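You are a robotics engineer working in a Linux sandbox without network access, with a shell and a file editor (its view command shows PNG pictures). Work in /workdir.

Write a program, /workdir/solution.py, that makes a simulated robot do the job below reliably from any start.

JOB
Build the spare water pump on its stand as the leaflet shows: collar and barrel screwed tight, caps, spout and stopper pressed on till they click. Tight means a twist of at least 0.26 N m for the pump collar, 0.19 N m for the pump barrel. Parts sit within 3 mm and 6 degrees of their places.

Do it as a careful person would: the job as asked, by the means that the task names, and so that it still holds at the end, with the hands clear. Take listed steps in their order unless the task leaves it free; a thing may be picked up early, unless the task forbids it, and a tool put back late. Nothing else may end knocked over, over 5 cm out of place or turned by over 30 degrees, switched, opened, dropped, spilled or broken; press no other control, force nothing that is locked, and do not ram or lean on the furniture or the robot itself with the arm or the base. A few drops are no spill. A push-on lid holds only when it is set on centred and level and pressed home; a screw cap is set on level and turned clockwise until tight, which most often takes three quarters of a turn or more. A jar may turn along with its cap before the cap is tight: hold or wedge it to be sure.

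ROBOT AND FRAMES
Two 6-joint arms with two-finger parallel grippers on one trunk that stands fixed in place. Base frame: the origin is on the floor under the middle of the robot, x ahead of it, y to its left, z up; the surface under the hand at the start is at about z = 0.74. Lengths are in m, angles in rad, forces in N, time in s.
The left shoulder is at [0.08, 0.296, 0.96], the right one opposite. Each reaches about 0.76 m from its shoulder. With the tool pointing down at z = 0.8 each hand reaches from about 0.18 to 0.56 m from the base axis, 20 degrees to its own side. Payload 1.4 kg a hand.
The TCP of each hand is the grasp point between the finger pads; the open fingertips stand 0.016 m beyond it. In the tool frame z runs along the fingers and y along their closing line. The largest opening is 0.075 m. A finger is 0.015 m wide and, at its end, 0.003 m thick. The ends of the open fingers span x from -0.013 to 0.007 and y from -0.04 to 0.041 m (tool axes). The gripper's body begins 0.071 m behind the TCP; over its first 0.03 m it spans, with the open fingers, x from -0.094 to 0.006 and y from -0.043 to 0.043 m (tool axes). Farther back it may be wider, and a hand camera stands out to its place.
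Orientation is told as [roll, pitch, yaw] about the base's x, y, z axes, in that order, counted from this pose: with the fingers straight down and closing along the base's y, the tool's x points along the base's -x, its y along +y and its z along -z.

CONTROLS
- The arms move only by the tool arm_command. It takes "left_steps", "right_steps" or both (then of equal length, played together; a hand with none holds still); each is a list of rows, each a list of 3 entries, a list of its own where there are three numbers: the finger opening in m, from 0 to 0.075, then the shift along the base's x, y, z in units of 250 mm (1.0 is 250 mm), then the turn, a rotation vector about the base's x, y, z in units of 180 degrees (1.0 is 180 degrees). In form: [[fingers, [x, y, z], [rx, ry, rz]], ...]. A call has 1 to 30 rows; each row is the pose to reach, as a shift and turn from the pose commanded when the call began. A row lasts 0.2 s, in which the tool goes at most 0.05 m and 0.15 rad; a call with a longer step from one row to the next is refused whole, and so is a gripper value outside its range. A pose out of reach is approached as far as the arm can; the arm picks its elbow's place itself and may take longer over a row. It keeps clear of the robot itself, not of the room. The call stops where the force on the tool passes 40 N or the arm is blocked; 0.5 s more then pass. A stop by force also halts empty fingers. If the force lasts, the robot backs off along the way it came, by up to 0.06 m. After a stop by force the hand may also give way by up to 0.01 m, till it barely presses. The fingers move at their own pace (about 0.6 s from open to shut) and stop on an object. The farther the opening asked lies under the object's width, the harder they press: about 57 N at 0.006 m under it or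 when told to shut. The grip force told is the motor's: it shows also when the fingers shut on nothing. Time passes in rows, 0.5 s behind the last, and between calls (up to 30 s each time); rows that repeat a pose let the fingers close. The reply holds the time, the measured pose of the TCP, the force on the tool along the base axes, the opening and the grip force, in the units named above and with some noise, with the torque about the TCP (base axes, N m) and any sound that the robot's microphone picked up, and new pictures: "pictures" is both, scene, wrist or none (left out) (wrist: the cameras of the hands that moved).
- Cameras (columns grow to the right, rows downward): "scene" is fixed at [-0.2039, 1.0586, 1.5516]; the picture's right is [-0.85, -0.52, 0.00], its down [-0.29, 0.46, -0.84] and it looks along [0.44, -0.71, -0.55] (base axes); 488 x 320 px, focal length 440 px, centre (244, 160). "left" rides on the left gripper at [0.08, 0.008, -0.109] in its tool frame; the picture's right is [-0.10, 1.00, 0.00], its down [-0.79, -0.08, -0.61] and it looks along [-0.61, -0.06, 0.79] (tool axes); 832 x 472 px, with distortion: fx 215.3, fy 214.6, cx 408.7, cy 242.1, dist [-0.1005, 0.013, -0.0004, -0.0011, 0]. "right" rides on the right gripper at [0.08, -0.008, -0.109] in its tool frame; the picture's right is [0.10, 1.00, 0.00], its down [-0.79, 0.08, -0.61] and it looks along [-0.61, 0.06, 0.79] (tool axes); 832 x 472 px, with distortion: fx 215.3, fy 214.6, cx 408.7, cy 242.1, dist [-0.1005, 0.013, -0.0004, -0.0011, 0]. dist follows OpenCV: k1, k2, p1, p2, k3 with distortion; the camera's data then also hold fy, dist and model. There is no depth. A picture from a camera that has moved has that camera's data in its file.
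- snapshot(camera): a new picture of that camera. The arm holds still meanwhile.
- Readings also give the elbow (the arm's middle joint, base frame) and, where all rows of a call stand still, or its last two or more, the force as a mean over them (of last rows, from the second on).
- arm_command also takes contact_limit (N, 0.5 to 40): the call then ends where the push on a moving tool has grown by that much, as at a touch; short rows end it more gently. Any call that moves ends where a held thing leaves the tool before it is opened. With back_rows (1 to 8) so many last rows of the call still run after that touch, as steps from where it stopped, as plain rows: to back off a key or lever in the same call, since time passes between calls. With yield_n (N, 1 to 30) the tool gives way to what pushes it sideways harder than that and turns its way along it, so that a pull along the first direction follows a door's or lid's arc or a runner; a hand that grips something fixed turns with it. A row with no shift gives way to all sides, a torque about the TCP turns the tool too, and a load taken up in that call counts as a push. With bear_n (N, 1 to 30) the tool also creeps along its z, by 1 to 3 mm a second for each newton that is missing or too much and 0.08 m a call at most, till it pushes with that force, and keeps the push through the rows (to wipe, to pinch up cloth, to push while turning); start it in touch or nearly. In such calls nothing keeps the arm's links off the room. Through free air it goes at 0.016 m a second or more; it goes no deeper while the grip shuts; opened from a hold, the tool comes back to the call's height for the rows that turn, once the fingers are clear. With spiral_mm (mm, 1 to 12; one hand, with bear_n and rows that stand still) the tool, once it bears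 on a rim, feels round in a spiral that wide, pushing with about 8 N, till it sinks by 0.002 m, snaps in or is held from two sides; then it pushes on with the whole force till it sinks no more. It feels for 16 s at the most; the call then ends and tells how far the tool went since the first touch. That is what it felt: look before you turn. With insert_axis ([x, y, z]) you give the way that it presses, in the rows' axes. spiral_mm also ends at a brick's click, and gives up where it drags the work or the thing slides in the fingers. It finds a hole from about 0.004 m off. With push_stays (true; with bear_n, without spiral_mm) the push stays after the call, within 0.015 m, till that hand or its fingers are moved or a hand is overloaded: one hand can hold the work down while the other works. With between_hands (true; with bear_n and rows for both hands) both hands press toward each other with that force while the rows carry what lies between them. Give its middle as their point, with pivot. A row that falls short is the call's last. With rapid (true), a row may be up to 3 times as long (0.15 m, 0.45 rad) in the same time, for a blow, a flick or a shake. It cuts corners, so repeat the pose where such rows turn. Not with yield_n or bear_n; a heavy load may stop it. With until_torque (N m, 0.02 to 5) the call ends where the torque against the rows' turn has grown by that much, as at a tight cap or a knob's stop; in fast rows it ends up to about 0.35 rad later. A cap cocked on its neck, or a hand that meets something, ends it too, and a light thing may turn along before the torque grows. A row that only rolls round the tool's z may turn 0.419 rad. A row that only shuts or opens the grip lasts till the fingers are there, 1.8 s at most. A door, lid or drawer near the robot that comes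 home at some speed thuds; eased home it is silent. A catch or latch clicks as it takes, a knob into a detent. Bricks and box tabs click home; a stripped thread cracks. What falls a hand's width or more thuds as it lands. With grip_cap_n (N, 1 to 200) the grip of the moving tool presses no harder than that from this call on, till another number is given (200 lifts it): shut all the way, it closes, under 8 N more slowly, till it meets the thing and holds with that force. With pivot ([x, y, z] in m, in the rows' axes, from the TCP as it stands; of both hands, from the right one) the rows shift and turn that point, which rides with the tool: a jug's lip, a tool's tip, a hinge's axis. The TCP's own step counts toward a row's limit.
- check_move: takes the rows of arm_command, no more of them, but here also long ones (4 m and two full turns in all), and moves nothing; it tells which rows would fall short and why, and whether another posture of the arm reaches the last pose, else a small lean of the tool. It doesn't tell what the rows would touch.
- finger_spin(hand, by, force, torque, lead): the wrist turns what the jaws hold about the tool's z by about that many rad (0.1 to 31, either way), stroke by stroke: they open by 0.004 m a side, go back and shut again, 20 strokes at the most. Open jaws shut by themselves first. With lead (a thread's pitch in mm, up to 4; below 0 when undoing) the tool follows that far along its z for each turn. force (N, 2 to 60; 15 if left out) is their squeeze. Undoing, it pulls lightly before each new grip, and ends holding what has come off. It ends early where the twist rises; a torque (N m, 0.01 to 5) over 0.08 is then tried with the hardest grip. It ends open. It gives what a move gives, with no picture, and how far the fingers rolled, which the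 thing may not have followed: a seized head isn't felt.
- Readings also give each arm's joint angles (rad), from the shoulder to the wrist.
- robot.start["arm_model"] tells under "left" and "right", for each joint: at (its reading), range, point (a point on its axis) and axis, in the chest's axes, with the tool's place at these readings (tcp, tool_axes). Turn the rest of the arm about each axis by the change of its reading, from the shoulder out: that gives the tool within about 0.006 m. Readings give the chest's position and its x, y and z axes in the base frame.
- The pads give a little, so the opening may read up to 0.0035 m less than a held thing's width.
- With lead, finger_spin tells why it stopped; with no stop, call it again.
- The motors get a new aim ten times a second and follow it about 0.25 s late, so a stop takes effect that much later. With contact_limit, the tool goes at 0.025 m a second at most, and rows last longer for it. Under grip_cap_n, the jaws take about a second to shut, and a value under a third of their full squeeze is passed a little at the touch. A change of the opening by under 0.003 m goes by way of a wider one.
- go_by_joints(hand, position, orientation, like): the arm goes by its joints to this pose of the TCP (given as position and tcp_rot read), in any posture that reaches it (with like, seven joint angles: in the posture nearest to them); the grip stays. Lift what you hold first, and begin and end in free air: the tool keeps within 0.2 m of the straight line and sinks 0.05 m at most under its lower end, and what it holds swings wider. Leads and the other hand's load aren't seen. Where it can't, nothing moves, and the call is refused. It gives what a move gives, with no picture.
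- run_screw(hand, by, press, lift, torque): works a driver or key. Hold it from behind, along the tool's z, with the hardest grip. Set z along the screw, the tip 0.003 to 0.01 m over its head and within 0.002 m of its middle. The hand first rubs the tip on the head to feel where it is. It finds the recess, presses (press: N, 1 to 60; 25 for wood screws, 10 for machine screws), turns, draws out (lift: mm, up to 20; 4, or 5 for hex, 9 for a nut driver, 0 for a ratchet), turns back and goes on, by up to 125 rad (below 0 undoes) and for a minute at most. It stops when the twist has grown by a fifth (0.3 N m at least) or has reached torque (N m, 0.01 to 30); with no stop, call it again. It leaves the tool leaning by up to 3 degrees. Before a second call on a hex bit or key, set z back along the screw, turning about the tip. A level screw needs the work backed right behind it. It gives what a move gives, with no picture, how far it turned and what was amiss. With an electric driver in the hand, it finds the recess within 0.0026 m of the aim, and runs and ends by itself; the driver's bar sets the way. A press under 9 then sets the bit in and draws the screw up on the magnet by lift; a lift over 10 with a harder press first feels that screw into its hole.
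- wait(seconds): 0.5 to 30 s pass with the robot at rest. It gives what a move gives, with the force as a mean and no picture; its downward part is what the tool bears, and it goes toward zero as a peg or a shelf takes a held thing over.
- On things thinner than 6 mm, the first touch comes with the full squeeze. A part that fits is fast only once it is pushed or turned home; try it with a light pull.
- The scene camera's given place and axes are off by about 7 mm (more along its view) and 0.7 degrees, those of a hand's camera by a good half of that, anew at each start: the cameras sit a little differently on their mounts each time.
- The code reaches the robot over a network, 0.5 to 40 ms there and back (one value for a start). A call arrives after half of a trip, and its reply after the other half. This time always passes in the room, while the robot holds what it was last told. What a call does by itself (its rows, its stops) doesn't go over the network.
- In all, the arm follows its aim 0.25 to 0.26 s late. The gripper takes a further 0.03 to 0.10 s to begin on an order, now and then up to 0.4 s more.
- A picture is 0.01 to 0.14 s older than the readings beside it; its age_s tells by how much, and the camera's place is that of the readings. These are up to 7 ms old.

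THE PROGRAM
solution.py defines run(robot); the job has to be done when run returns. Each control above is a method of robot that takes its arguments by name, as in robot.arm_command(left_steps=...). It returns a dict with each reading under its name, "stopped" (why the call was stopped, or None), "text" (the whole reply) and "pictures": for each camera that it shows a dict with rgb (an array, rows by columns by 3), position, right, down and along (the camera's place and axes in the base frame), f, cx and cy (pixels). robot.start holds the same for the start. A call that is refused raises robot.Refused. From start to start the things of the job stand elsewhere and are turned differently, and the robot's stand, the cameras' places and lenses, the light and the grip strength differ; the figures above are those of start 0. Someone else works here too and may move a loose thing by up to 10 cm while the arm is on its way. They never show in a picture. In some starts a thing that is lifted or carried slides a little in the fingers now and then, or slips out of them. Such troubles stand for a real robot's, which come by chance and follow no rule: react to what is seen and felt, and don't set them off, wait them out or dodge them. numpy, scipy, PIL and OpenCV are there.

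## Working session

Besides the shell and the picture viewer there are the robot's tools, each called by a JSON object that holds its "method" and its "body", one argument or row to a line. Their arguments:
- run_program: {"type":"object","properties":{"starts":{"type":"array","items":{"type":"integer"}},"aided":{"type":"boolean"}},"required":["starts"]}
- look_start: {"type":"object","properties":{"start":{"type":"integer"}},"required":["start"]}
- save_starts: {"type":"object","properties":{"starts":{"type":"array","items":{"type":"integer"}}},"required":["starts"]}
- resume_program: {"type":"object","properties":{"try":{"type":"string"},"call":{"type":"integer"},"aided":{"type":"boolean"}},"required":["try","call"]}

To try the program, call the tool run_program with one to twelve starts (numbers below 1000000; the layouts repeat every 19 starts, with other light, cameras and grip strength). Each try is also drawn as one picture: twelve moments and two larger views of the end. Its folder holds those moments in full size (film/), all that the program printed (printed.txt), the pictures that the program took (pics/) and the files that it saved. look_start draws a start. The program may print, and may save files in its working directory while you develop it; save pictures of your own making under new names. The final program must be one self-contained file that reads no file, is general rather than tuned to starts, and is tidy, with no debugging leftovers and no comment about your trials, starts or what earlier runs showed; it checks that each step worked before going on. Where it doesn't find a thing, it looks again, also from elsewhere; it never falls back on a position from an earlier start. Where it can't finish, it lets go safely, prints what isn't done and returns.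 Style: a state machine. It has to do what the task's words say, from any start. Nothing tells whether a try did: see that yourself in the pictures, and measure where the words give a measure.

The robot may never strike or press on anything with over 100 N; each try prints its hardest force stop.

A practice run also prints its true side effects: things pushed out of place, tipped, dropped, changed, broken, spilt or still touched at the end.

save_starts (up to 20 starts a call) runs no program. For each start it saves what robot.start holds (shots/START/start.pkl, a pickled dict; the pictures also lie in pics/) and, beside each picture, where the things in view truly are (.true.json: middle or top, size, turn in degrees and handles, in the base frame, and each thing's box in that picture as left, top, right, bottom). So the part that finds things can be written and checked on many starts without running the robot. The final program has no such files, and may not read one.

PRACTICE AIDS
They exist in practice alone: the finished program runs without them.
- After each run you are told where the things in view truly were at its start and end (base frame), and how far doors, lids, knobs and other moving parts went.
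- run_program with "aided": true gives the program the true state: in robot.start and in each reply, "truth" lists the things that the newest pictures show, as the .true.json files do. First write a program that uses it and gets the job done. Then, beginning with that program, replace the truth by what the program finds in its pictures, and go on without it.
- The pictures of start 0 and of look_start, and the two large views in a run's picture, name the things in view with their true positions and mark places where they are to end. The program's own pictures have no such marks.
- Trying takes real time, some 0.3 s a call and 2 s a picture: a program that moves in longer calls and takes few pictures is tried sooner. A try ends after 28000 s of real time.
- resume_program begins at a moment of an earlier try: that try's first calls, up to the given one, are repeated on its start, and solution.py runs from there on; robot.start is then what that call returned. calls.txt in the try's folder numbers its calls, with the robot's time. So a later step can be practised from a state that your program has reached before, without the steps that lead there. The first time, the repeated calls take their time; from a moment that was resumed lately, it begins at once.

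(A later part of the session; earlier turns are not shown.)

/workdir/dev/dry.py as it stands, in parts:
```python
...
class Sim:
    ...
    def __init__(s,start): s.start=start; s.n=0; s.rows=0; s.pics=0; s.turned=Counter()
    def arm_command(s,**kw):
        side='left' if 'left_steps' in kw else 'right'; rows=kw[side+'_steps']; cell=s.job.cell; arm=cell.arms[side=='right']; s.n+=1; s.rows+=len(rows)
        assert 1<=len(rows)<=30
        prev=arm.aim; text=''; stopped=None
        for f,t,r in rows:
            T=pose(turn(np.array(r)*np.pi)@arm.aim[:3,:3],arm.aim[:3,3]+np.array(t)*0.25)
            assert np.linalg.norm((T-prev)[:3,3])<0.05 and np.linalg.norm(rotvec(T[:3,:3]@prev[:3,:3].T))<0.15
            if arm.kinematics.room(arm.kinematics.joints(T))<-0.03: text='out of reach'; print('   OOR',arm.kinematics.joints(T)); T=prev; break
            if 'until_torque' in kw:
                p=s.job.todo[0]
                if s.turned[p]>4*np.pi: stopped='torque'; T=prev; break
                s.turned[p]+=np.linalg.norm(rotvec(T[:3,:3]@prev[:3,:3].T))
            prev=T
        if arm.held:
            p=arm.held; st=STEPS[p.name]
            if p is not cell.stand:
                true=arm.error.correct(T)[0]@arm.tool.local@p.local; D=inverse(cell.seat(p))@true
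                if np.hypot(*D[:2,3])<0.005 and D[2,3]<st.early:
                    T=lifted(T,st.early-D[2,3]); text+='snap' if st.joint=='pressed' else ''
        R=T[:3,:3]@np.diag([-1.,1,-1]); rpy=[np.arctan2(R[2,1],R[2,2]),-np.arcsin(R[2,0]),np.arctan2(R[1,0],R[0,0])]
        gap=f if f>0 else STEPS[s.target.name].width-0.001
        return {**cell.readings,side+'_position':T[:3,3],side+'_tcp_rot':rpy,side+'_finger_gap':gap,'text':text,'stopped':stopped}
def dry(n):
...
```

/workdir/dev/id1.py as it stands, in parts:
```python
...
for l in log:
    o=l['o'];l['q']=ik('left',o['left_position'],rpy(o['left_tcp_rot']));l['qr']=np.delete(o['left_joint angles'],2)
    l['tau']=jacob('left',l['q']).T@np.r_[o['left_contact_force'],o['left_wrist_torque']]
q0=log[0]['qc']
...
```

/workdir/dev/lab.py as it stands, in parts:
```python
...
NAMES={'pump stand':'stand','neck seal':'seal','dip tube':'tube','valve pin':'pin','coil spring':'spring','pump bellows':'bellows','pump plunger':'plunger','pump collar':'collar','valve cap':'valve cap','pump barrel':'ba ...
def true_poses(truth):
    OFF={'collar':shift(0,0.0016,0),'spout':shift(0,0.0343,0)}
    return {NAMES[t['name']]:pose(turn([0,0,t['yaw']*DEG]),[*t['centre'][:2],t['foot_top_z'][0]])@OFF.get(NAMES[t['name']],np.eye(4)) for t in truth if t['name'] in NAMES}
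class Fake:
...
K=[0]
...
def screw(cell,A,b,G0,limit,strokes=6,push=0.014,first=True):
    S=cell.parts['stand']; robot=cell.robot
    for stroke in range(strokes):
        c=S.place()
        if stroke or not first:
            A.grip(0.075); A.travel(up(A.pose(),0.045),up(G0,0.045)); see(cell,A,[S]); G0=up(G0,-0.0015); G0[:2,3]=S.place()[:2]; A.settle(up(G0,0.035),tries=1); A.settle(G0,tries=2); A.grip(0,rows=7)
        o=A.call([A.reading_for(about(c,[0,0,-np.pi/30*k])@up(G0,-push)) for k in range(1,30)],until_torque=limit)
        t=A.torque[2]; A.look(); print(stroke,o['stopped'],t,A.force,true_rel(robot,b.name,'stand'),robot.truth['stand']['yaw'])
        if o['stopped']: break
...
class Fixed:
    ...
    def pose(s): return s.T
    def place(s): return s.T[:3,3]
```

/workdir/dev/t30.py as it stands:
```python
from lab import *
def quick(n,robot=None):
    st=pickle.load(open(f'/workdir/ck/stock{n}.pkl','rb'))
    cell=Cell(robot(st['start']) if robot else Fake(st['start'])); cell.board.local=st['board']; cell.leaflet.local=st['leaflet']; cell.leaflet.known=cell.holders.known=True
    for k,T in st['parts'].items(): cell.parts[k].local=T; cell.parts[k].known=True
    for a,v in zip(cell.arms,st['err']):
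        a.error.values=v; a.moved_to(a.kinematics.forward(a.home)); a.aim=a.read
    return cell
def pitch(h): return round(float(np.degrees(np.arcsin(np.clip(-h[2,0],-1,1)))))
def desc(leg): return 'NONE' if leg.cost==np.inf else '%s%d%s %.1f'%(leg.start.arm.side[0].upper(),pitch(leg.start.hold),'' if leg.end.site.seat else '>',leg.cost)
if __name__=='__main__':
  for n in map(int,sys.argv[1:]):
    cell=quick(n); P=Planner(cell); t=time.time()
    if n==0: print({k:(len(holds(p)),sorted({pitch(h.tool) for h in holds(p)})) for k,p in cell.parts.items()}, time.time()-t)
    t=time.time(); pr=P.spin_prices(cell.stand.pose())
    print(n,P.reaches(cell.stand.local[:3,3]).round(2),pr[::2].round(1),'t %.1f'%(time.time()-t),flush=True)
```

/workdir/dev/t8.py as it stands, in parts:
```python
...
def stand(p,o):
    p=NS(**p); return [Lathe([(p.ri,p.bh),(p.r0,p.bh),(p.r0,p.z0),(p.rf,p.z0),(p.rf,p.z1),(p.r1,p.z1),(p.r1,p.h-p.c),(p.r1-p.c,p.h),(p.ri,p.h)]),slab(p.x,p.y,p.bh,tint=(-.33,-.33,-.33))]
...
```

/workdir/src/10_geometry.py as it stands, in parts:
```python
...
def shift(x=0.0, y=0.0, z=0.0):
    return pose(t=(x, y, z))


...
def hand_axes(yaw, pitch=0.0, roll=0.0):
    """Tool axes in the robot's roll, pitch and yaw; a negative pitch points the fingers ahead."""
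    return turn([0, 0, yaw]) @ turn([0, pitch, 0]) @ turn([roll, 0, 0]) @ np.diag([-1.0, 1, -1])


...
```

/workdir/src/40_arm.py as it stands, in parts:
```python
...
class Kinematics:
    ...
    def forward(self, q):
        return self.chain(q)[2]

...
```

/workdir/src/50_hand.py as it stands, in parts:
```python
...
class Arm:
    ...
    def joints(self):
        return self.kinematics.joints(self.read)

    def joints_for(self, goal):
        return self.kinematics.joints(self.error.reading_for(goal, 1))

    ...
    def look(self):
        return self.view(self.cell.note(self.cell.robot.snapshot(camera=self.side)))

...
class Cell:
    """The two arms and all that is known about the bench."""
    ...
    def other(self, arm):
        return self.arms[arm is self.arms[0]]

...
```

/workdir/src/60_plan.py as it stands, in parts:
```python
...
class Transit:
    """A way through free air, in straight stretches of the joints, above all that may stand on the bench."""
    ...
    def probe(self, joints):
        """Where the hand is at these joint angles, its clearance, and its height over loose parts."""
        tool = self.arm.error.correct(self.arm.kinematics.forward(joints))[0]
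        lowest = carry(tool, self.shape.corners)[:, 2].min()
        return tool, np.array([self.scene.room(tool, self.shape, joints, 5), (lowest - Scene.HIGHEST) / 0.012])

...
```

```bash
cd /workdir; sed -n 1,215p runs/028_start0/tap.txt | cut -c1-170 | awk 'NR>12'
```

```text
12 camer=right  | 
13 left_=10 [0.2896,0.4597,1.0177] [1.7,1.6,0.3] [-0.02,0.07,-0.02] 0.0752 | 
14 right=16 [0.2932,-0.4646,1.0185] [1.9,-0.6,1.4] [-0.01,-0.01,-0.07] 0.0749 | 
## STATE arrange stand
## STATE pick seal
## take seal:L0 open 18 cost 0.1
15 left_=9 [0.2888,0.3958,0.8014] [0.0,1.2,1.3] [-0.04,0.05,-0.05] 0.0651 | 
16 camer=left  | 
## see l finge 0.71 pin 0.88 seal 0.93 
17 left_=13 [0.2862,0.3929,0.7973] [0.8,0.6,-0.1] [0.02,0.02,-0.03] 0.0651 | 
## settle False (-1.6,-0.3,-0.9) lag (1.2,0.1,0.6)
18 left_=17 [0.2891,0.3936,0.7716] [0.0,-0.1,0.6] [0.01,-0.02,0.01] 0.0651 | 
19 left_=13 [0.2872,0.3931,0.7715] [0.2,0.0,-0.2] [0.02,-0.02,-0.04] 0.0651 | 
## settle True (-0.0,-0.3,0.3) lag (0.1,-0.1,0.2)
20 left_=3 grip_=30 [0.2871,0.3931,0.7716] [0.2,0.3,0.0] [0.0,-0.03,-0.01] 0.0461 | 
21 left_=7 [0.2866,0.3924,0.7942] [-0.5,0.2,-1.3] [0.01,0.02,-0.02] 0.0461 | 
22 camer=left  | 
## see l finge 0.59 pin 0.91 seal 0.87  inhand(0.2,-0.1,10.7) p-0.2
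## STATE fit seal
23 left_=18 [0.4316,0.1576,0.8849] [-3.9,1.1,-0.4] [0.01,-0.09,0.01] 0.0461 | 
24 camer=left  | 
## see l finge 0.74 holde 0.25 colla 0.81 stand 0.41 seal 0.80 barre 0.89 plung 0.63  seat(3.2,2.3,30.6) t2.2 inhand(0.1,-0.0,11.3) p-1.6
25 right=22 [0.3657,0.0371,0.9044] [-2.2,-1.7,1.0] [-0.05,-0.05,-0.03] 0.0749 | 
26 camer=right  | 
## see r finge 0.77 holde 0.36 bello 0.91 stand 0.58 seal 0.59 tube 0.68 colla 0.46  seat(3.6,1.8,30.5) t2.5 inhand(0.1,-0.1,11.4) p-1.6
27 left_=15 [0.4287,0.1551,0.8668] [0.3,-0.2,0.0] [0.03,0.01,-0.01] 0.0461 | 
28 left_=13 [0.4294,0.1556,0.8639] [-0.2,0.3,-0.1] [0.01,0.0,0.0] 0.0461 | 
## settle False (0.2,0.5,-1.5) lag (0.0,-0.3,0.5)
29 camer=right  | 
## see r finge 0.65 holde 0.31 bello 0.89 stand 0.62 seal 0.63 tube 0.66 colla 0.43  seat(0.2,0.5,9.6) t0.2 inhand(0.1,-0.1,11.4) p-1.7
30 camer=left  | 
## see l finge 0.71 holde 0.23 colla 0.83 stand 0.36 seal 0.86 barre 0.86 plung 0.65  seat(-0.8,-0.7,9.6) t0.6 inhand(0.1,-0.0,11.3) p-1.2
31 left_=13 [0.4288,0.156,0.8641] [-1.3,0.2,-0.6] [-0.01,-0.02,0.0] 0.0461 | 
32 left_=13 [0.4299,0.1554,0.8643] [-1.4,-0.1,-0.9] [0.01,-0.03,0.01] 0.0461 | 
33 left_=13 [0.4299,0.1566,0.8656] [0.5,-0.3,-0.4] [0.01,0.04,-0.01] 0.0461 | 
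## settle False (-0.0,0.8,0.1) lag (0.9,-0.7,2.2)
34 left_=9 [0.4291,0.1556,0.8585] [-1.7,1.0,0.1] [0.01,0.0,0.02] 0.0461 | 
## glide  seat(-0.7,-0.1,4.1) t0.1 inhand(0.1,-0.0,11.3) p-1.2
35 left_=1 [0.429,0.1553,0.8588] [0.1,-0.4,0.3] [-0.01,0.02,0.01] 0.0461 | 
36 left_=3 [0.4289,0.1553,0.8588] [-1.3,0.2,-0.6] [0.0,-0.01,-0.01] 0.065 | 
37 left_=7 [0.429,0.1557,0.8783] [3.0,-0.9,0.0] [-0.01,-0.01,-0.01] 0.065 | 
## STATE check seal
38 camer=left  | 
## see l finge 0.74 holde 0.32 colla 0.83 stand 0.33 seal 0.92 barre 0.88 plung 0.62  seat(-0.6,-0.4,1.1) t0.7
39 camer=right  | 
## see r finge 0.69 holde 0.27 bello 0.88 stand 0.63 seal 0.73 tube 0.67 colla 0.43  seat(-0.3,-0.5,0.5) t1.1
## PRINT The seal is in place.
40 left_=15 [0.2894,0.4612,1.0201] [3.9,0.8,2.6] [-0.04,0.04,0.06] 0.065 | 
41 right=21 [0.2918,-0.4581,1.0142] [0.7,0.1,-1.5] [-0.02,-0.07,0.03] 0.0749 | 
## STATE pick collar
## take colla:L0 open 18 cost 0.1
42 left_=11 [0.4768,0.3933,0.8258] [-4.0,-0.8,0.2] [-0.04,0.0,0.03] 0.0753 | 
43 camer=left  | 
## see l finge 0.82 stand 0.45 seal 0.93 colla 0.89 
44 left_=13 [0.4766,0.3928,0.8206] [6.1,1.0,-0.6] [-0.04,0.07,-0.02] 0.0753 | 
## settle False (-0.5,-0.9,-0.5) lag (1.2,-0.0,2.5)
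45 left_=20 [0.4771,0.394,0.7769] [-3.5,-0.5,0.3] [-0.02,-0.05,0.04] 0.0753 | 
## settle True (0.4,0.1,2.5) lag (0.9,-0.2,0.8)
46 left_=3 grip_=50 [0.4775,0.3941,0.7769] [-0.1,0.3,0.5] [-0.02,0.0,0.02] 0.0555 | 
47 left_=11 [0.4739,0.3938,0.8139] [-3.8,0.0,-2.2] [0.04,-0.04,0.03] 0.0555 | 
48 camer=left  | 
## see l finge 0.73 stand 0.41 seal 0.87 colla 0.69  inhand(1.0,-0.1,13.5) p0.8
## STATE fit collar
49 left_=13 [0.4279,0.1595,0.896] [-4.1,1.9,-1.3] [0.04,0.04,-0.04] 0.0555 | 
50 camer=left  | 
## see l finge 0.77 holde 0.33 stand 0.23 colla 0.76 barre 0.91 plung 0.68 spout 0.72  seat(-2.6,3.9,41.9) t0.6 inhand(1.0,-0.1,13.4) p0.9
51 right=21 [0.3927,0.0214,0.9111] [1.0,-0.4,1.0] [-0.05,0.03,-0.06] 0.0749 | 
52 camer=right  | 
## see r finge 0.79 holde 0.25 plung 0.76 stand 0.55 colla 0.38 bello 0.86 seal 0.78  seat(-2.5,3.6,41.9) t0.6 inhand(1.1,-0.1,13.4) p0.9
53 left_=16 [0.4305,0.1553,0.8724] [-2.4,1.0,-0.4] [-0.02,0.0,0.0] 0.0555 | 
54 left_=13 [0.4303,0.1566,0.8729] [0.4,-0.4,0.1] [0.04,0.0,0.03] 0.0555 | 
## settle False (0.1,1.1,-0.3) lag (0.7,-0.9,1.6)
55 camer=right  | 
## see r finge 0.62 holde 0.28 plung 0.73 stand 0.57 colla 0.45 bello 0.87 seal 0.88  seat(0.1,1.2,19.1) t0.3 inhand(1.1,-0.1,13.4) p0.9
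56 camer=left  | 
## see l finge 0.63 holde 0.41 stand 0.23 colla 0.78 barre 0.87 plung 0.63 push  0.55  seat(0.1,0.8,19.3) t0.3 inhand(1.0,-0.1,13.3) p0.9
57 left_=13 [0.4303,0.1555,0.8727] [-1.1,0.5,-0.8] [0.0,-0.01,0.02] 0.0555 | 
58 left_=13 [0.43,0.1557,0.8712] [2.2,-1.3,0.4] [-0.04,0.01,-0.01] 0.0555 | 
59 left_=13 [0.4295,0.1567,0.8716] [0.6,-1.1,-0.8] [0.02,0.01,0.01] 0.0555 | 
## settle False (-0.8,0.7,-1.2) lag (1.7,-0.7,3.6)
60 left_=9 [0.4308,0.1565,0.8665] [0.7,-0.6,0.1] [0.0,0.06,0.01] 0.0555 | 
## glide  seat(0.7,0.5,12.7) t0.3 inhand(1.0,-0.1,13.3) p0.9
61 left_=9 [0.4299,0.1558,0.8599] [3.5,-1.1,1.3] [0.08,0.03,-0.03] 0.0555 | 
## glide  seat(-0.3,0.1,6.0) t0.2 inhand(1.0,-0.1,13.3) p0.9
62 left_=1 [0.4297,0.1566,0.8601] [2.3,-0.7,-0.7] [0.09,0.03,-0.03] 0.0555 | 
63 left_=3 [0.4297,0.1562,0.86] [1.5,-0.5,-0.4] [-0.03,0.01,0.02] 0.0746 | 
64 left_=8 [0.4294,0.1564,0.8844] [0.6,0.0,-1.3] [0.04,-0.01,0.02] 0.0746 | 
## STATE check collar
65 camer=left  | 
## see l finge 0.59 holde 0.36 stand 0.23 colla 0.85 barre 0.89 plung 0.65 spout 0.51  seat(-0.0,0.1,5.8) t0.2
66 camer=right  | 
## see r finge 0.69 plung 0.72 stand 0.51 colla 0.48 bello 0.84 tube 0.55 sprin 0.47  seat(-0.0,0.1,5.9) t0.2
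## STATE screw collar
67 right=22 [0.2924,-0.4583,1.0158] [0.1,0.1,-2.0] [-0.02,-0.07,-0.01] 0.0749 | 
68 left_=8 [0.428,0.155,0.89] [3.3,-1.4,0.0] [0.01,0.06,-0.07] 0.0746 | 
69 camer=left  | 
## see l finge 0.58 holde 0.45 stand 0.26 colla 0.87 barre 0.85 plung 0.63 push  0.44  seat(-0.1,0.2,5.8) t0.3
70 left_=13 [0.4298,0.1568,0.8903] [1.2,-0.6,0.2] [0.01,-0.03,0.02] 0.0746 | 
## settle False (0.7,-0.4,-0.9) lag (1.2,-0.4,4.2)
71 left_=18 [0.4298,0.1567,0.8634] [0.7,0.2,0.6] [0.01,0.02,0.01] 0.0746 | 
72 left_=13 [0.4285,0.1569,0.8539] [1.2,0.3,0.0] [-0.03,0.0,-0.01] 0.0746 | 
## settle False (-0.0,0.5,-3.2) lag (0.7,-0.3,2.2)
73 left_=3 grip_=50 [0.4282,0.1574,0.8543] [-2.1,0.0,-0.3] [0.03,-0.03,0.04] 0.0557 | 
74 left_=25 until=0.3 [0.4312,0.1562,0.8565] [-0.1,0.7,-0.6] [-0.04,0.38,-0.02] 0.0556 | stopped in row 12 (left hand): the torque grew by the amount asked; the commanded
75 left_=1 [0.4309,0.1565,0.8564] [-5.6,2.9,-1.2] [-0.07,0.17,-0.05] 0.0556 | 
76 left_=3 [0.4315,0.1562,0.8565] [-2.2,0.6,-0.6] [0.03,-0.04,0.02] 0.0744 | 
## STATE screw collar
77 left_=8 [0.4305,0.1554,0.8839] [-5.4,2.4,-2.5] [-0.01,-0.06,-0.05] 0.0744 | 
78 left_=26 [0.4253,0.1523,0.8851] [-0.5,0.0,-0.3] [-0.02,0.04,-0.04] 0.0744 | 
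79 camer=left  | 
## see l finge 0.72 stand 0.39 colla 0.88 tube 0.65 bello 0.83 sprin 0.64 valve 0.62  seat(-0.2,0.5,5.5) t0.5
80 left_=18 [0.4276,0.1546,0.8552] [-1.4,1.2,-0.2] [0.06,0.0,0.01] 0.0744 | 
81 left_=13 [0.4263,0.155,0.8558] [1.3,-1.5,0.3] [-0.01,0.02,0.01] 0.0744 | 
## settle True (-0.3,-0.7,0.9) lag (0.5,1.2,1.4)
82 left_=3 grip_=50 [0.4261,0.155,0.8558] [1.7,0.4,1.1] [-0.02,-0.09,-0.09] 0.0559 | 
83 left_=30 until=0.44999999999999996 [0.4287,0.1563,0.8566] [-5.0,0.6,1.6] [0.06,-0.07,0.08] 0.0559 | 
84 left_=2 [0.4294,0.1574,0.8573] [1.5,-1.1,-0.1] [0.03,-0.02,0.05] 0.0559 | 
85 left_=3 [0.4292,0.1572,0.8572] [1.5,-1.0,0.1] [0.06,0.02,-0.01] 0.0744 | 
## STATE screw collar
86 left_=8 [0.4287,0.1573,0.8822] [-2.3,1.4,-1.2] [-0.04,-0.04,0.03] 0.0744 | 
87 left_=26 [0.4262,0.1557,0.8846] [1.6,-0.5,-0.3] [-0.03,0.06,-0.05] 0.0744 | 
88 camer=left  | 
## see l finge 0.53 stand 0.35 colla 0.90 tube 0.73 sprin 0.73 valve 0.67 pin 0.83  seat(-0.1,0.4,5.0) t0.5
89 left_=18 [0.4285,0.1572,0.8555] [-0.5,0.0,-0.8] [0.03,0.0,0.03] 0.0744 | 
## settle True (1.2,0.6,0.6) lag (-0.2,1.0,1.1)
90 left_=3 grip_=50 [0.4277,0.1573,0.8555] [-1.0,-0.3,-0.7] [0.02,-0.08,0.0] 0.0555 | 
91 left_=30 until=0.3 [0.4312,0.152,0.8584] [0.8,0.7,-2.2] [0.27,0.62,0.06] 0.0555 | stopped in row 30 (left hand): the torque grew by the amount asked; the commanded pos
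92 left_=1 [0.4313,0.152,0.8584] [1.0,-0.7,-1.8] [0.23,0.43,0.05] 0.0555 | 
93 left_=3 [0.4314,0.152,0.8584] [-0.1,0.3,0.5] [-0.03,0.0,0.0] 0.0753 | 
## STATE screw collar
94 left_=8 [0.4302,0.1531,0.8876] [-2.3,1.7,-1.3] [-0.03,-0.08,0.01] 0.0753 | 
95 left_=26 [0.4255,0.1561,0.8834] [5.2,-0.7,0.8] [-0.01,0.08,-0.04] 0.0753 | 
96 camer=left  | 
## see l finge 0.54 stand 0.33 colla 0.92 tube 0.71 sprin 0.71 valve 0.66 pin 0.83  seat(-0.1,0.4,3.6) t0.5
97 left_=18 [0.4268,0.1558,0.8546] [0.0,0.2,0.8] [-0.02,0.03,-0.03] 0.0753 | 
## settle True (-0.6,-0.5,1.0) lag (0.3,1.5,0.4)
98 left_=3 grip_=50 [0.427,0.1564,0.8545] [0.2,0.4,0.5] [0.0,-0.02,-0.02] 0.0557 | 
99 left_=30 until=0.44999999999999996 [0.4317,0.1553,0.8566] [-1.7,-0.6,2.3] [0.22,-0.17,0.06] 0.0554 | 
100 left_=2 [0.4317,0.1559,0.8571] [0.6,-0.7,-0.9] [0.31,-0.18,-0.02] 0.0554 | 
101 left_=3 [0.4316,0.1561,0.8569] [-2.7,0.9,-0.2] [0.0,-0.04,0.01] 0.0752 | 
## STATE screw collar
102 left_=8 [0.432,0.1567,0.8818] [-0.7,0.3,-2.0] [-0.03,-0.07,-0.02] 0.0752 | 
103 left_=26 [0.4277,0.1568,0.8823] [2.6,-1.5,-1.2] [0.01,0.02,-0.03] 0.0752 | 
104 camer=left  | 
## see l finge 0.59 stand 0.30 colla 0.88 plung 0.67 tube 0.61 bello 0.83 sprin 0.60  seat(-0.1,0.3,3.5) t0.7
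105 left_=18 [0.4273,0.1543,0.8525] [-1.1,1.2,0.2] [0.01,0.0,-0.01] 0.0752 | 
106 left_=13 [0.4271,0.1543,0.8534] [-1.4,-0.6,0.1] [0.0,0.0,0.02] 0.0752 | 
## settle False (0.7,0.8,0.1) lag (-0.8,-0.2,1.0)
107 left_=3 grip_=50 [0.4261,0.1532,0.8538] [2.3,0.3,0.1] [-0.05,0.01,-0.06] 0.0557 | 
108 left_=30 until=0.3 [0.4319,0.1542,0.8562] [5.1,-3.0,6.3] [-0.13,0.45,0.11] 0.0557 | 
109 left_=2 [0.432,0.1547,0.8563] [1.7,-0.7,0.2] [0.1,-0.11,-0.04] 0.0557 | 
110 left_=3 [0.4318,0.1545,0.8563] [2.0,0.0,-0.1] [0.03,0.02,-0.04] 0.0745 | 
## STATE screw collar
111 left_=8 [0.4314,0.1538,0.8822] [2.2,-1.9,-0.5] [0.02,-0.01,0.0] 0.0745 | 
112 left_=26 [0.4305,0.1532,0.8914] [-1.4,1.0,-0.6] [0.01,0.0,-0.03] 0.0745 | 
113 camer=left  | 
## see l finge 0.81 stand 0.27 holde 0.27 colla 0.82 barre 0.91 plung 0.63 bello 0.75  seat(-0.2,0.3,1.7) t0.4
114 left_=18 [0.4292,0.1562,0.8552] [-1.9,0.6,0.6] [0.01,0.0,-0.02] 0.0745 | 
## settle True (-0.3,-0.4,1.6) lag (-0.6,0.3,-0.3)
115 left_=3 grip_=50 [0.4293,0.157,0.8551] [0.1,-0.7,0.3] [0.12,0.01,-0.01] 0.0557 | 
116 left_=20 until=0.3 [0.4325,0.1532,0.8558] [1.0,-1.4,6.3] [-0.28,-0.22,0.09] 0.0555 | 
117 left_=2 [0.4324,0.1531,0.8562] [-1.7,0.8,1.3] [-0.35,-0.5,-0.06] 0.0555 | 
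118 left_=3 [0.4324,0.1532,0.8561] [-1.5,0.4,-0.8] [0.0,0.0,0.02] 0.0746 | 
## STATE screw collar
119 left_=8 [0.4317,0.1536,0.8819] [-0.3,0.1,-1.3] [-0.05,-0.06,-0.01] 0.0746 | 
120 left_=26 [0.425,0.1553,0.8789] [1.9,-1.3,-1.1] [0.04,0.03,-0.07] 0.0746 | 
121 camer=left  | 
## see l finge 0.60 stand 0.31 colla 0.90 barre 0.89 tube 0.77 sprin 0.75 valve 0.68  seat(-0.2,0.3,0.2) t0.5
122 left_=18 [0.4287,0.1567,0.8498] [-0.5,0.5,0.5] [-0.01,-0.02,0.01] 0.0746 | 
## settle True (0.8,-0.2,-0.9) lag (-1.0,0.7,0.4)
123 left_=3 grip_=50 [0.4276,0.1571,0.8498] [-3.0,-0.6,0.0] [0.01,0.06,-0.05] 0.0554 | 
124 left_=30 until=0.3 [0.433,0.1168,0.8512] [-3.7,2.2,-0.1] [-0.08,-0.01,-0.06] 0.007 | stopped in row 28 (left hand): the held thing left the tool; the commanded pose i
125 left_=1 [0.4335,0.1177,0.8519] [-2.8,1.0,-0.6] [-0.09,0.02,0.0] 0.0002 | 
126 left_=3 [0.4339,0.119,0.8517] [0.4,-0.9,0.0] [-0.02,0.02,0.03] 0.0745 | 
## PRINT Setback: the left arm was stopped: stopped in row 28 (left hand): the held thing left the tool; the commanded pose is now the measured one.
## STATE recover collar
127 left_=1 [0.4338,0.1204,0.852] [-2.0,1.4,-0.1] [-0.01,-0.03,-0.01] 0.0745 | 
128 left_=3 [0.4339,0.1203,0.852] [-1.7,0.1,-0.1] [-0.05,-0.02,-0.01] 0.0745 | 
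129 left_=9 [0.4343,0.1232,0.8793] [-0.5,0.3,-1.5] [0.0,-0.08,-0.01] 0.0745 | 
130 left_=30 [0.3337,0.4382,1.0002] [2.5,1.1,1.2] [0.04,0.02,-0.01] 0.0745 | 
131 left_=7 [0.2949,0.4692,1.0192] [1.9,0.3,0.9] [0.06,-0.02,0.0] 0.0745 | 
## STATE screw collar
132 left_=13 [0.4258,0.1627,0.8859] [-3.5,1.6,-1.1] [-0.05,0.04,-0.01] 0.0745 | 
133 camer=left  | 
## see l finge 0.52 holde 0.69 stand 0.26 colla 0.62 barre 0.88 tube 0.78 sprin 0.76  seat(-0.2,0.3,-1.0) t0.5
134 left_=13 [0.4288,0.1614,0.8824] [-0.8,0.4,-0.2] [-0.01,0.0,0.02] 0.0745 | 
## settle False (1.5,4.9,-0.8) lag (-1.9,-2.8,1.1)
135 left_=18 [0.4303,0.1593,0.8744] [1.6,0.8,11.0] [0.24,0.29,-0.07] 0.0745 | 
136 left_=15 [0.4298,0.1587,0.8734] [-0.9,1.3,15.7] [0.48,0.39,-0.03] 0.0745 | 
## settle False (2.3,2.3,24.1) lag (-5.9,-6.9,-15.0)
137 left_=3 grip_=50 [0.426,0.1618,0.861] [-1.9,0.6,-0.2] [0.08,0.08,-0.01] 0.0514 | stops so far: 1, the hardest at 40 N / stopped in row 1 (left hand): the force on the
## PRINT Setback: the fingers didn't close on the collar.
## STATE recover collar
138 left_=3 [0.4268,0.1599,0.8602] [1.5,5.1,8.0] [-0.51,-0.3,0.01] 0.0459 | stops so far: 1, the hardest at 40 N
139 left_=3 [0.4263,0.1598,0.8604] [0.7,4.8,8.3] [-0.47,-0.23,-0.04] 0.0531 | stops so far: 1, the hardest at 40 N
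140 left_=9 [0.4262,0.1587,0.8638] [-3.1,3.5,-7.3] [-0.43,-0.31,0.02] 0.0531 | stops so far: 1, the hardest at 40 N
141 left_=16 [0.2723,0.4518,0.976] [3.3,1.4,-15.1] [0.09,0.24,0.05] 0.0527 | stops so far: 1, the hardest at 40 N
## STATE screw collar
142 left_=13 [0.4209,0.1882,0.8726] [-6.6,10.1,2.5] [-0.35,-0.75,0.17] 0.0537 | stops so far: 1, the hardest at 40 N
143 camer=left  | 
## see l finge 0.58 holde 0.60 stand 0.04 colla 0.10 tube 0.78 sprin 0.76 pin 0.84  seat(-0.2,0.3,-1.0) t0.5
144 left_=13 [0.4194,0.1845,0.8736] [-3.8,9.2,1.4] [-0.18,-0.62,0.21] 0.0537 | stops so far: 1, the hardest at 40 N
## settle False (-7.9,29.7,-10.2) lag (-0.3,-15.0,-8.7)
```

View /workdir/runs/028_start0/film.png

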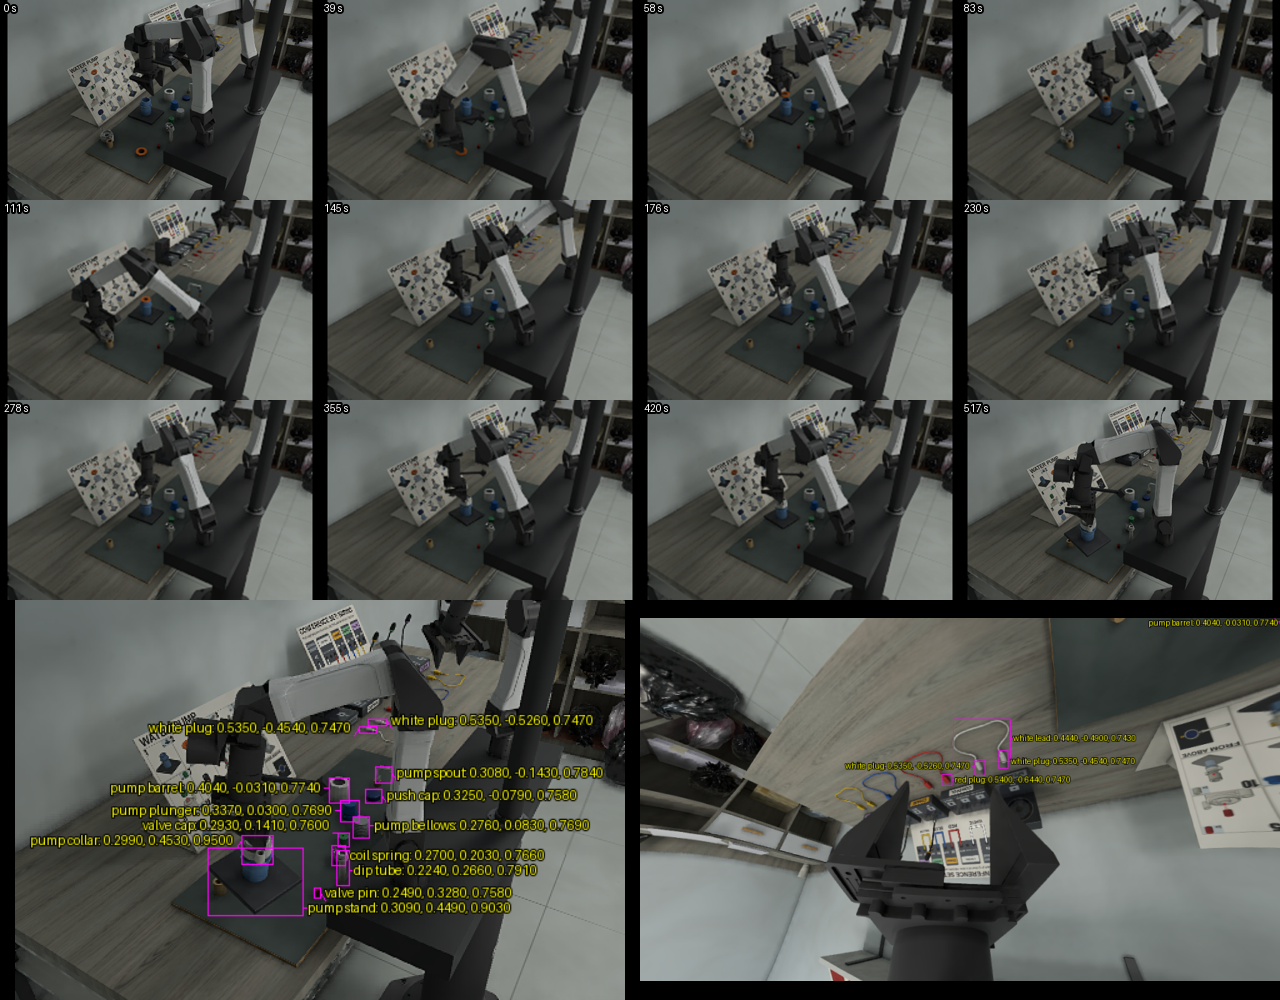

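```bash
cd /workdir/dev; cat > rl.py <<'E'
from lab import *
def replies(path):
    f=open(glob.glob(f'/workdir/runs/{path}/replies.pkl')[0],'rb'); out=[None]
    while True:
        try: out.append(pickle.load(f))
        except EOFError: return out
def tr(o,*names): return {NAMES[t['name']]:(t['centre'][:2],t['foot_top_z'][0],t['yaw'],t.get('tilt')) for t in o.get('truth',[]) if NAMES.get(t['name']) in names}
E
python - <<'E'
from rl import *
R=replies('028_start0')
for i in range(64,136):
    name,kw,o=R[i]
    if 'until_torque' in kw: print(i,'first',np.array(kw['left_steps'][0][2])*180,np.array(kw['left_steps'][0][1])*250,'last',np.array(kw['left_steps'][-1][2])*180,R[i-1][2]['left_tcp_rot'],o['left_tcp_rot'],o['left_wrist_torque'])
    if name=='snapshot': print(i,tr(o,'stand','collar'))
E
cat /tmp/a.txt /tmp/b.txt
```

```text
65 {'stand': ([0.428, 0.158], 0.749, -179.0, 0), 'collar': ([0.426, 0.158], 0.832, -104.0, 0)}
66 {'stand': ([0.428, 0.158], 0.749, -179.0, 0), 'collar': ([0.426, 0.158], 0.832, -104.0, 0)}
69 {'stand': ([0.428, 0.158], 0.749, -179.0, 0), 'collar': ([0.426, 0.158], 0.832, -104.0, 0)}
74 first [-0.0762  0.1145  0.0835] [ -0.4781   0.4013 -10.5739] last [   0.2216    6.6123 -143.7621] [0.045, -0.005, 0.23] [0.038, 0.033, -0.763] [-0.04, 0.38, -0.02]
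79 {'stand': ([0.428, 0.158], 0.749, -179.0, 0), 'collar': ([0.427, 0.159], 0.831, -161.0, 0)}
83 first [ 0.1432  0.1215 -0.0242] [-0.4511 -0.3885 -9.7289] last [ -0.1108   3.6577 -86.9342] [0.019, -0.047, 1.323] [0.038, -0.002, -0.173] [0.06, -0.07, 0.08]
88 {'stand': ([0.428, 0.158], 0.749, -179.0, 0), 'collar': ([0.43, 0.158], 0.831, 114.0, 0)}
91 first [0.1974 0.0943 0.0437] [-0.5727  0.0729 -9.8506] last [  -0.2339    7.2356 -173.8033] [0.033, -0.039, 0.892] [-0.014, 0.044, -2.007] [0.27, 0.62, 0.06]
96 {'stand': ([0.428, 0.158], 0.749, -179.0, 0), 'collar': ([0.427, 0.157], 0.829, -53.0, 0)}
99 first [-0.1095  0.0927  0.0936] [-0.1119  0.2837 -9.8063] last [ -0.475    3.8494 -86.8273] [0.033, -0.031, 0.856] [0.035, 0.023, -0.637] [0.22, -0.17, 0.06]
104 {'stand': ([0.428, 0.158], 0.749, -179.0, 0), 'collar': ([0.427, 0.159], 0.829, -137.0, 0)}
108 first [-0.0742  0.2337 -0.1076] [-0.8819 -0.8534 -9.5654] last [   1.0168    7.2506 -173.9214] [0.0, -0.047, 1.726] [0.023, 0.031, -1.3] [-0.13, 0.45, 0.11]
113 {'stand': ([0.428, 0.158], 0.749, -179.0, 0), 'collar': ([0.429, 0.157], 0.827, 50.0, 0)}
116 first [ 0.1646 -0.0908 -0.0596] [-0.0839  0.4524 -9.5456] last [   0.3853    4.3275 -113.9646] [0.046, 0.007, -0.229] [-0.021, 0.042, -2.197] [-0.28, -0.22, 0.09]
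121 {'stand': ([0.428, 0.158], 0.749, -179.0, 0), 'collar': ([0.426, 0.157], 0.826, -63.0, 0)}
124 first [ 0.1862  0.2867 -0.0818] [ -1.0132   0.1276 -10.2917] last [   0.5536    7.5618 -173.8993] [0.04, -0.026, 0.677] [0.057, -0.071, -1.981] [-0.08, -0.01, -0.06]
133 {'stand': ([0.425, 0.161], 0.749, 165.0, 0), 'collar': ([0.424, 0.162], 0.826, -137.0, 0)}
0 seal:L0/18(0.1) >0.0 o28 colla:L0/18(0.1) >0.9 o28 tube:L12/18(0.2) >0.6 o34 pin:L0/18(0.1) >0.0 o28 valve:L12/18(0.2) >0.0 o28 sprin:L12/18(0.2) >0.0 o28 bello:L12/18(0.2) >0.0 o28 plung:L12/18(0.1) >0.0 o28 barre:L12/18(0.1) >0.1 o27 push :L12/18(0.4) >0.0 o28 spout:L24/18(0.5) >0.1 o27 stopp:L12/18(1.7) >0.2 o27 The pump is built. | strokes [6, 6] calls 281 rows 3362 pics 110 t 67
1 seal:L0/18(0.1) >0.0 o34 Setback: no clear way for the right arm. >0.0 o34 Setback: no clear way for the right arm. >0.0 o34 Setback: no clear way for the right arm. >0.0 o34 Setback: no clear way for the right arm. >0.0 o34 Setback: no clear way for the right arm. >0.0 o34 Setback: no clear way for the right arm. >0.0 o34 Setback: no clear way for the right arm. >0.0 o34 Setback: no clear way for the right arm. >0.0 o34 Setback: no clear way for the right arm. >0.0 o34 Setback: no clear way for the right arm. >0.0 o34 Setback: no clear way for the right arm. >0.0 o34 Setback: no clear way for the right arm. >0.0 o34 Setback: no clear way for the right arm. >0.0 o34 Setback: no clear way for the right arm. v Not done: seal, collar, tube, pin, valve cap, spring, bellows, plunger, barrel, push cap, spout, stopper. | strokes [0, 0] calls 52 rows 309 pics 18 t 210
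2 seal:R-15/18(1.0) >0.1 o28 colla:L-15/18(0.7) >1.0 o28 tube:L12/18(0.1) >0.6 o34 pin:L0/18(0.1) >0.0 o34 Setback: no clear way for the right arm. >0.0 o34 Setback: no clear way for the right arm. >0.0 o34 Setback: no clear way for the right arm. >0.0 o34 Setback: no clear way for the right arm. >0.0 o34 Setback: no clear way for the right arm. >0.0 o34 Setback: no clear way for the right arm. >0.0 o34 Setback: no clear way for the right arm. >0.0 o34 Setback: no clear way for the right arm. >0.0 o34 Setback: no clear way for the right arm. >0.0 o34 Setback: no clear way for the right arm. >0.0 o34 Setback: no clear way for the right arm. >0.0 o34 Setback: no clear way for the right arm. >0.0 o34 Setback: no clear way for the right arm. >0.0 o34 Setback: no clear way for the right arm. v Not done: pin, valve cap, spring, bellows, plunger, barrel, push cap, spout, stopper. | strokes [6, 0] calls 147 rows 1421 pics 49 t 210
3 SLIDE155 stand:L12/18(0.3) seal:L0/18(0.1) >0.0 o34 colla:L0/18(0.1) >0.7 o34 Setback: no clear way for the right arm. >0.7 o34 Setback: no clear way for the right arm. >0.7 o34 Setback: no clear way for the right arm. >0.7 o34 Setback: no clear way for the right arm. >0.7 o34 Setback: no clear way for the right arm. >0.7 o34 Setback: no clear way for the right arm. >0.7 o34 Setback: no clear way for the right arm. >0.7 o34 Setback: no clear way for the right arm. >0.7 o34 Setback: no clear way for the right arm. >0.7 o34 Setback: no clear way for the right arm. >0.7 o34 Setback: no clear way for the right arm. >0.7 o34 Setback: no clear way for the right arm. >0.7 o34 Setback: no clear way for the right arm. >0.7 o34 Setback: no clear way for the right arm. v Not done: collar, tube, pin, valve cap, spring, bellows, plunger, barrel, push cap, spout,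 stopper. | strokes [0, 0] calls 78 rows 616 pics 28 t 162
10 seal:L-15/18(0.7) >0.1 o28 colla:L0/18(0.1) >1.0 o28 tube:L12/18(0.2) >0.6 o34 pin:L24/18(0.4) >0.0 o34 valve:R12/18(0.2) >0.0 o28 sprin:L12/18(0.1) >0.0 o34 bello:R12/18(0.1) >0.0 o28 plung:R12/18(0.2) >0.0 o28 barre:R12/18(0.1) >0.1 o28 push :R-15/8(2.1) >0.2 o28 spout:L12/18(0.7) >0.0 o34 Setback: no way was found to move the next part. Setback: no way was found to move the next part. Setback: no way was found to move the next part. Setback: no way was found to move the next part. Setback: no way was found to move the next part. Setback: no way was found to move the next part. Setback: no way was found to move the next part. Not done: stopper. | strokes [6, 6] calls 268 rows 3270 pics 102 t 106
11 seal:L-15/18(0.9) >0.1 o28 colla:L-15/18(0.7) >0.7 o28 tube:L12/18(0.1) >0.6 o34 pin:L0/18(0.1) >0.0 o34 valve:L12/18(0.2) >0.0 o28 sprin:L0/18(0.1) >0.0 o27 bello:R24/18(0.4) >0.0 o28 Setback: no clear way for the left arm. >0.0 o28 Setback: no clear way for the left arm. >0.0 o28 Setback: no clear way for the left arm. >0.0 o28 Setback: no clear way for the left arm. >0.0 o28 Setback: no clear way for the left arm. >0.0 o28 Setback: no clear way for the left arm. >0.0 o28 Setback: no clear way for the left arm. >0.0 o28 Setback: no clear way for the left arm. >0.0 o28 Setback: no clear way for the left arm. >0.0 o28 Setback: no clear way for the left arm. >0.0 o28 Setback: no clear way for the left arm. >0.0 o28 Setback: no clear way for the left arm. >0.0 o28 Setback: no clear way for the left arm. >0.0 o28 Setback: no clear way for the left arm. v Not done: bellows, plunger, barrel, push cap, spout, stopper. | strokes [6, 0] calls 197 rows 2034 pics 73 t 200
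12 bello:L0/18(0.1) v SLIDE170 stand:R24/18(0.4) seal:L12/18(0.1) >0.0 o28 colla:L12/18(0.2) >0.8 o28 tube:L24/18(0.4) >0.6 o34 pin:L12/18(0.1) >0.0 o28 valve:R12/18(0.1) >0.0 o28 sprin:L12/18(0.1) >0.0 o34 bello:L12/18(0.1) >0.0 o28 plung:R12/18(0.2) >0.0 o27 barre:R12/18(0.1) >0.0 o27 push :R12/18(0.2) >0.0 o27 spout:R12/18(0.6) >0.1 o28 stopp:R0/18(0.1) >0.1 o28 The pump is built. | strokes [6, 6] calls 304 rows 3647 pics 116 t 78
13 SLIDE36 stand:L0/18(0.1) seal:L12/18(0.2) >0.0 o28 colla:L0/18(0.1) >1.0 o34 tube:L12/18(0.1) >0.6 o34 pin:L0/18(0.1) >0.0 o28 valve:L0/18(0.2) >0.0 o28 sprin:L0/18(0.1) >0.1 o28 bello:L0/18(0.1) >0.1 o28 plung:R24/18(0.4) >0.0 o28 barre:L50/12(2.0) >0.0 Setback: no clear way for the left arm. >0.0 o27 push :R36/18(1.5) >0.0 o27 spout:R12/18(0.6) >0.0 o34 stopp:R0/18(0.1) v stopp:L0/18(0.1) >0.1 o28 The pump is built. | strokes [6, 6] calls 313 rows 3709 pics 116 t 89
14 barre:R0/18(0.1) v SLIDE170 stand:R36/18(0.6) seal:R12/18(0.1) >0.0 o28 colla:L36/18(0.7) >0.8 o28 Setback: no arm can turn the collar. tube:L36/18(0.6) >0.8 o34 pin:L36/18(0.6) >0.0 o28 valve:L36/18(0.6) >0.0 o28 sprin:L36/18(0.6) >0.0 o27 bello:R12/18(0.1) >0.0 o27 plung:R12/18(0.1) >0.0 o28 barre:R12/12(0.3) >0.0 o28 push :R36/18(1.4) >0.0 o27 spout:R24/18(0.4) >0.2 o28 stopp:R0/18(0.1) >0.1 o28 The pump is built. | strokes [7, 6] calls 314 rows 3708 pics 116 t 66
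15 bello:L0/18(0.1) v SLIDE120 stand:L12/18(0.1) seal:L12/18(0.2) >0.0 o28 Setback: no way was found to move the next part. Setback: no way was found to move the next part. Setback: no way was found to move the next part. Setback: no way was found to move the next part. Setback: no way was found to move the next part. Setback: no way was found to move the next part. Setback: no way was found to move the next part. Not done: collar, tube, pin, valve cap, spring, bellows, plunger, barrel, push cap, spout, stopper. | strokes [0, 0] calls 37 rows 400 pics 14 t 66
```

```bash
cd /workdir; pkill -f dry.py; cat > solution.py <<'E'
import sys; sys.path.insert(0,'/workdir/dev')
from lab import *
def run(robot):
    cell=Cell(robot); A=cell.arms[0]; K=A.kinematics; rng=np.random.default_rng(0)
    def sh(aim,strengths,per=2,amp=A.SHAKE):
        q=K.joints(aim); return [K.forward(q+s*amp*np.array([(-1)**((k+per//2)//per)]+5*[(-1)**(k//per)])) for k,s in enumerate(strengths)]
    db=np.array([5,12,-10,12,10,9])*1e-3
    S={'old':lambda T:sh(T,np.linspace(1.05,0.15,12))+[T],
       'long':lambda T:sh(T,np.linspace(1.05,0.42,28))+[T],
       'mid':lambda T:sh(T,np.linspace(1.0,0.45,18))+[T],
       'fast':lambda T:sh(T,np.linspace(1.6,0.5,28),1)+[T],
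       'oneway':lambda T:[K.forward(K.joints(T)+k*db) for k in(-1,-1.8,-1.8,-1.2,0,0.6,0.9,1,1,1)]}
    for P in (pose(hand_axes(-0.3,-0.2),[0.43,0.16,0.9]),pose(hand_axes(0.5,-0.45),[0.50,0.2,0.93])):
        A.go([P])
        for name,f in S.items():
            E=[];Q=[]
            for k in range(7):
                T=shift(*rng.normal(0,0.003,3))@P; A.go(f(T)); E.append((A.read-T)[:3,3]*1000); Q.append((K.joints(A.read)-K.joints(T))*1000)
            print(name,'mean',np.mean(E,0).round(2),'sd',np.std(E,0).round(2),'q',np.mean(Q,0).round(1),np.std(Q,0).round(1))
E
cd dev; cat > t32.py <<'E'
from dry import *
G=Job.__init__.__globals__
op=Transit.path
def path(s,goal):
    try: return op(s,goal)
    except Setback:
        a=s.arm; o=a.cell.other(a); print('FAIL',a.side,a.pose()[:3,3],a.joints(),'->',goal[:3,3],a.joints_for(goal),'other',o.pose()[:3,3],o.joints(),'stand',a.cell.stand.place()); 
        print([s.probe(q)[1].round(1) for q in np.linspace(a.joints(),a.joints_for(goal),10)]); sys.exit()
Transit.path=path
dry(int(sys.argv[1]))
E
python t32.py 1; python t32.py 3
```

```text
FAIL right [ 0.2732 -0.4676  1.0197] [-0.6109 -0.0689  1.7247  1.1858  1.5708 -0.    ] -> [ 0.0868 -0.0297  0.9304] [ 1.8222 -0.1779  2.3356  0.6163  2.4306  1.1753] other [0.2563 0.0591 0.8838] [ 0.8913  0.3672  1.7759  0.9151  1.5686 -0.0417] stand [0.2576 0.0593 0.749 ]
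[array([ 5. , 13.7]), array([ 5. , 12.4]), array([ 5. , 11.2]), array([ 3.9, 10.1]), array([2.5, 9.1]), array([0.7, 8.2]), array([-1.6,  7.5]), array([-0.3,  7. ]), array([2.5, 6.2]), array([2.5, 4.9])]
FAIL right [ 0.2882 -0.4625  1.0223] [-0.6107 -0.0691  1.7249  1.1857  1.5707 -0.    ] -> [0.1355 0.0079 0.9332] [1.6715 0.2269 1.889  1.1652 2.498  1.7519] other [ 0.3281 -0.      0.89  ] [ 0.9217  0.6811  1.2807  1.1787  1.5659 -0.7499] stand [ 0.3282 -0.0001  0.7489]
[array([ 5., 14.]), array([ 5. , 12.8]), array([ 5. , 11.5]), array([ 1.8, 10.3]), array([0.8, 9.2]), array([-2.1,  8.3]), array([-3.8,  7.5]), array([-2.2,  7. ]), array([-1.2,  6.6]), array([1. , 5.1])]
```

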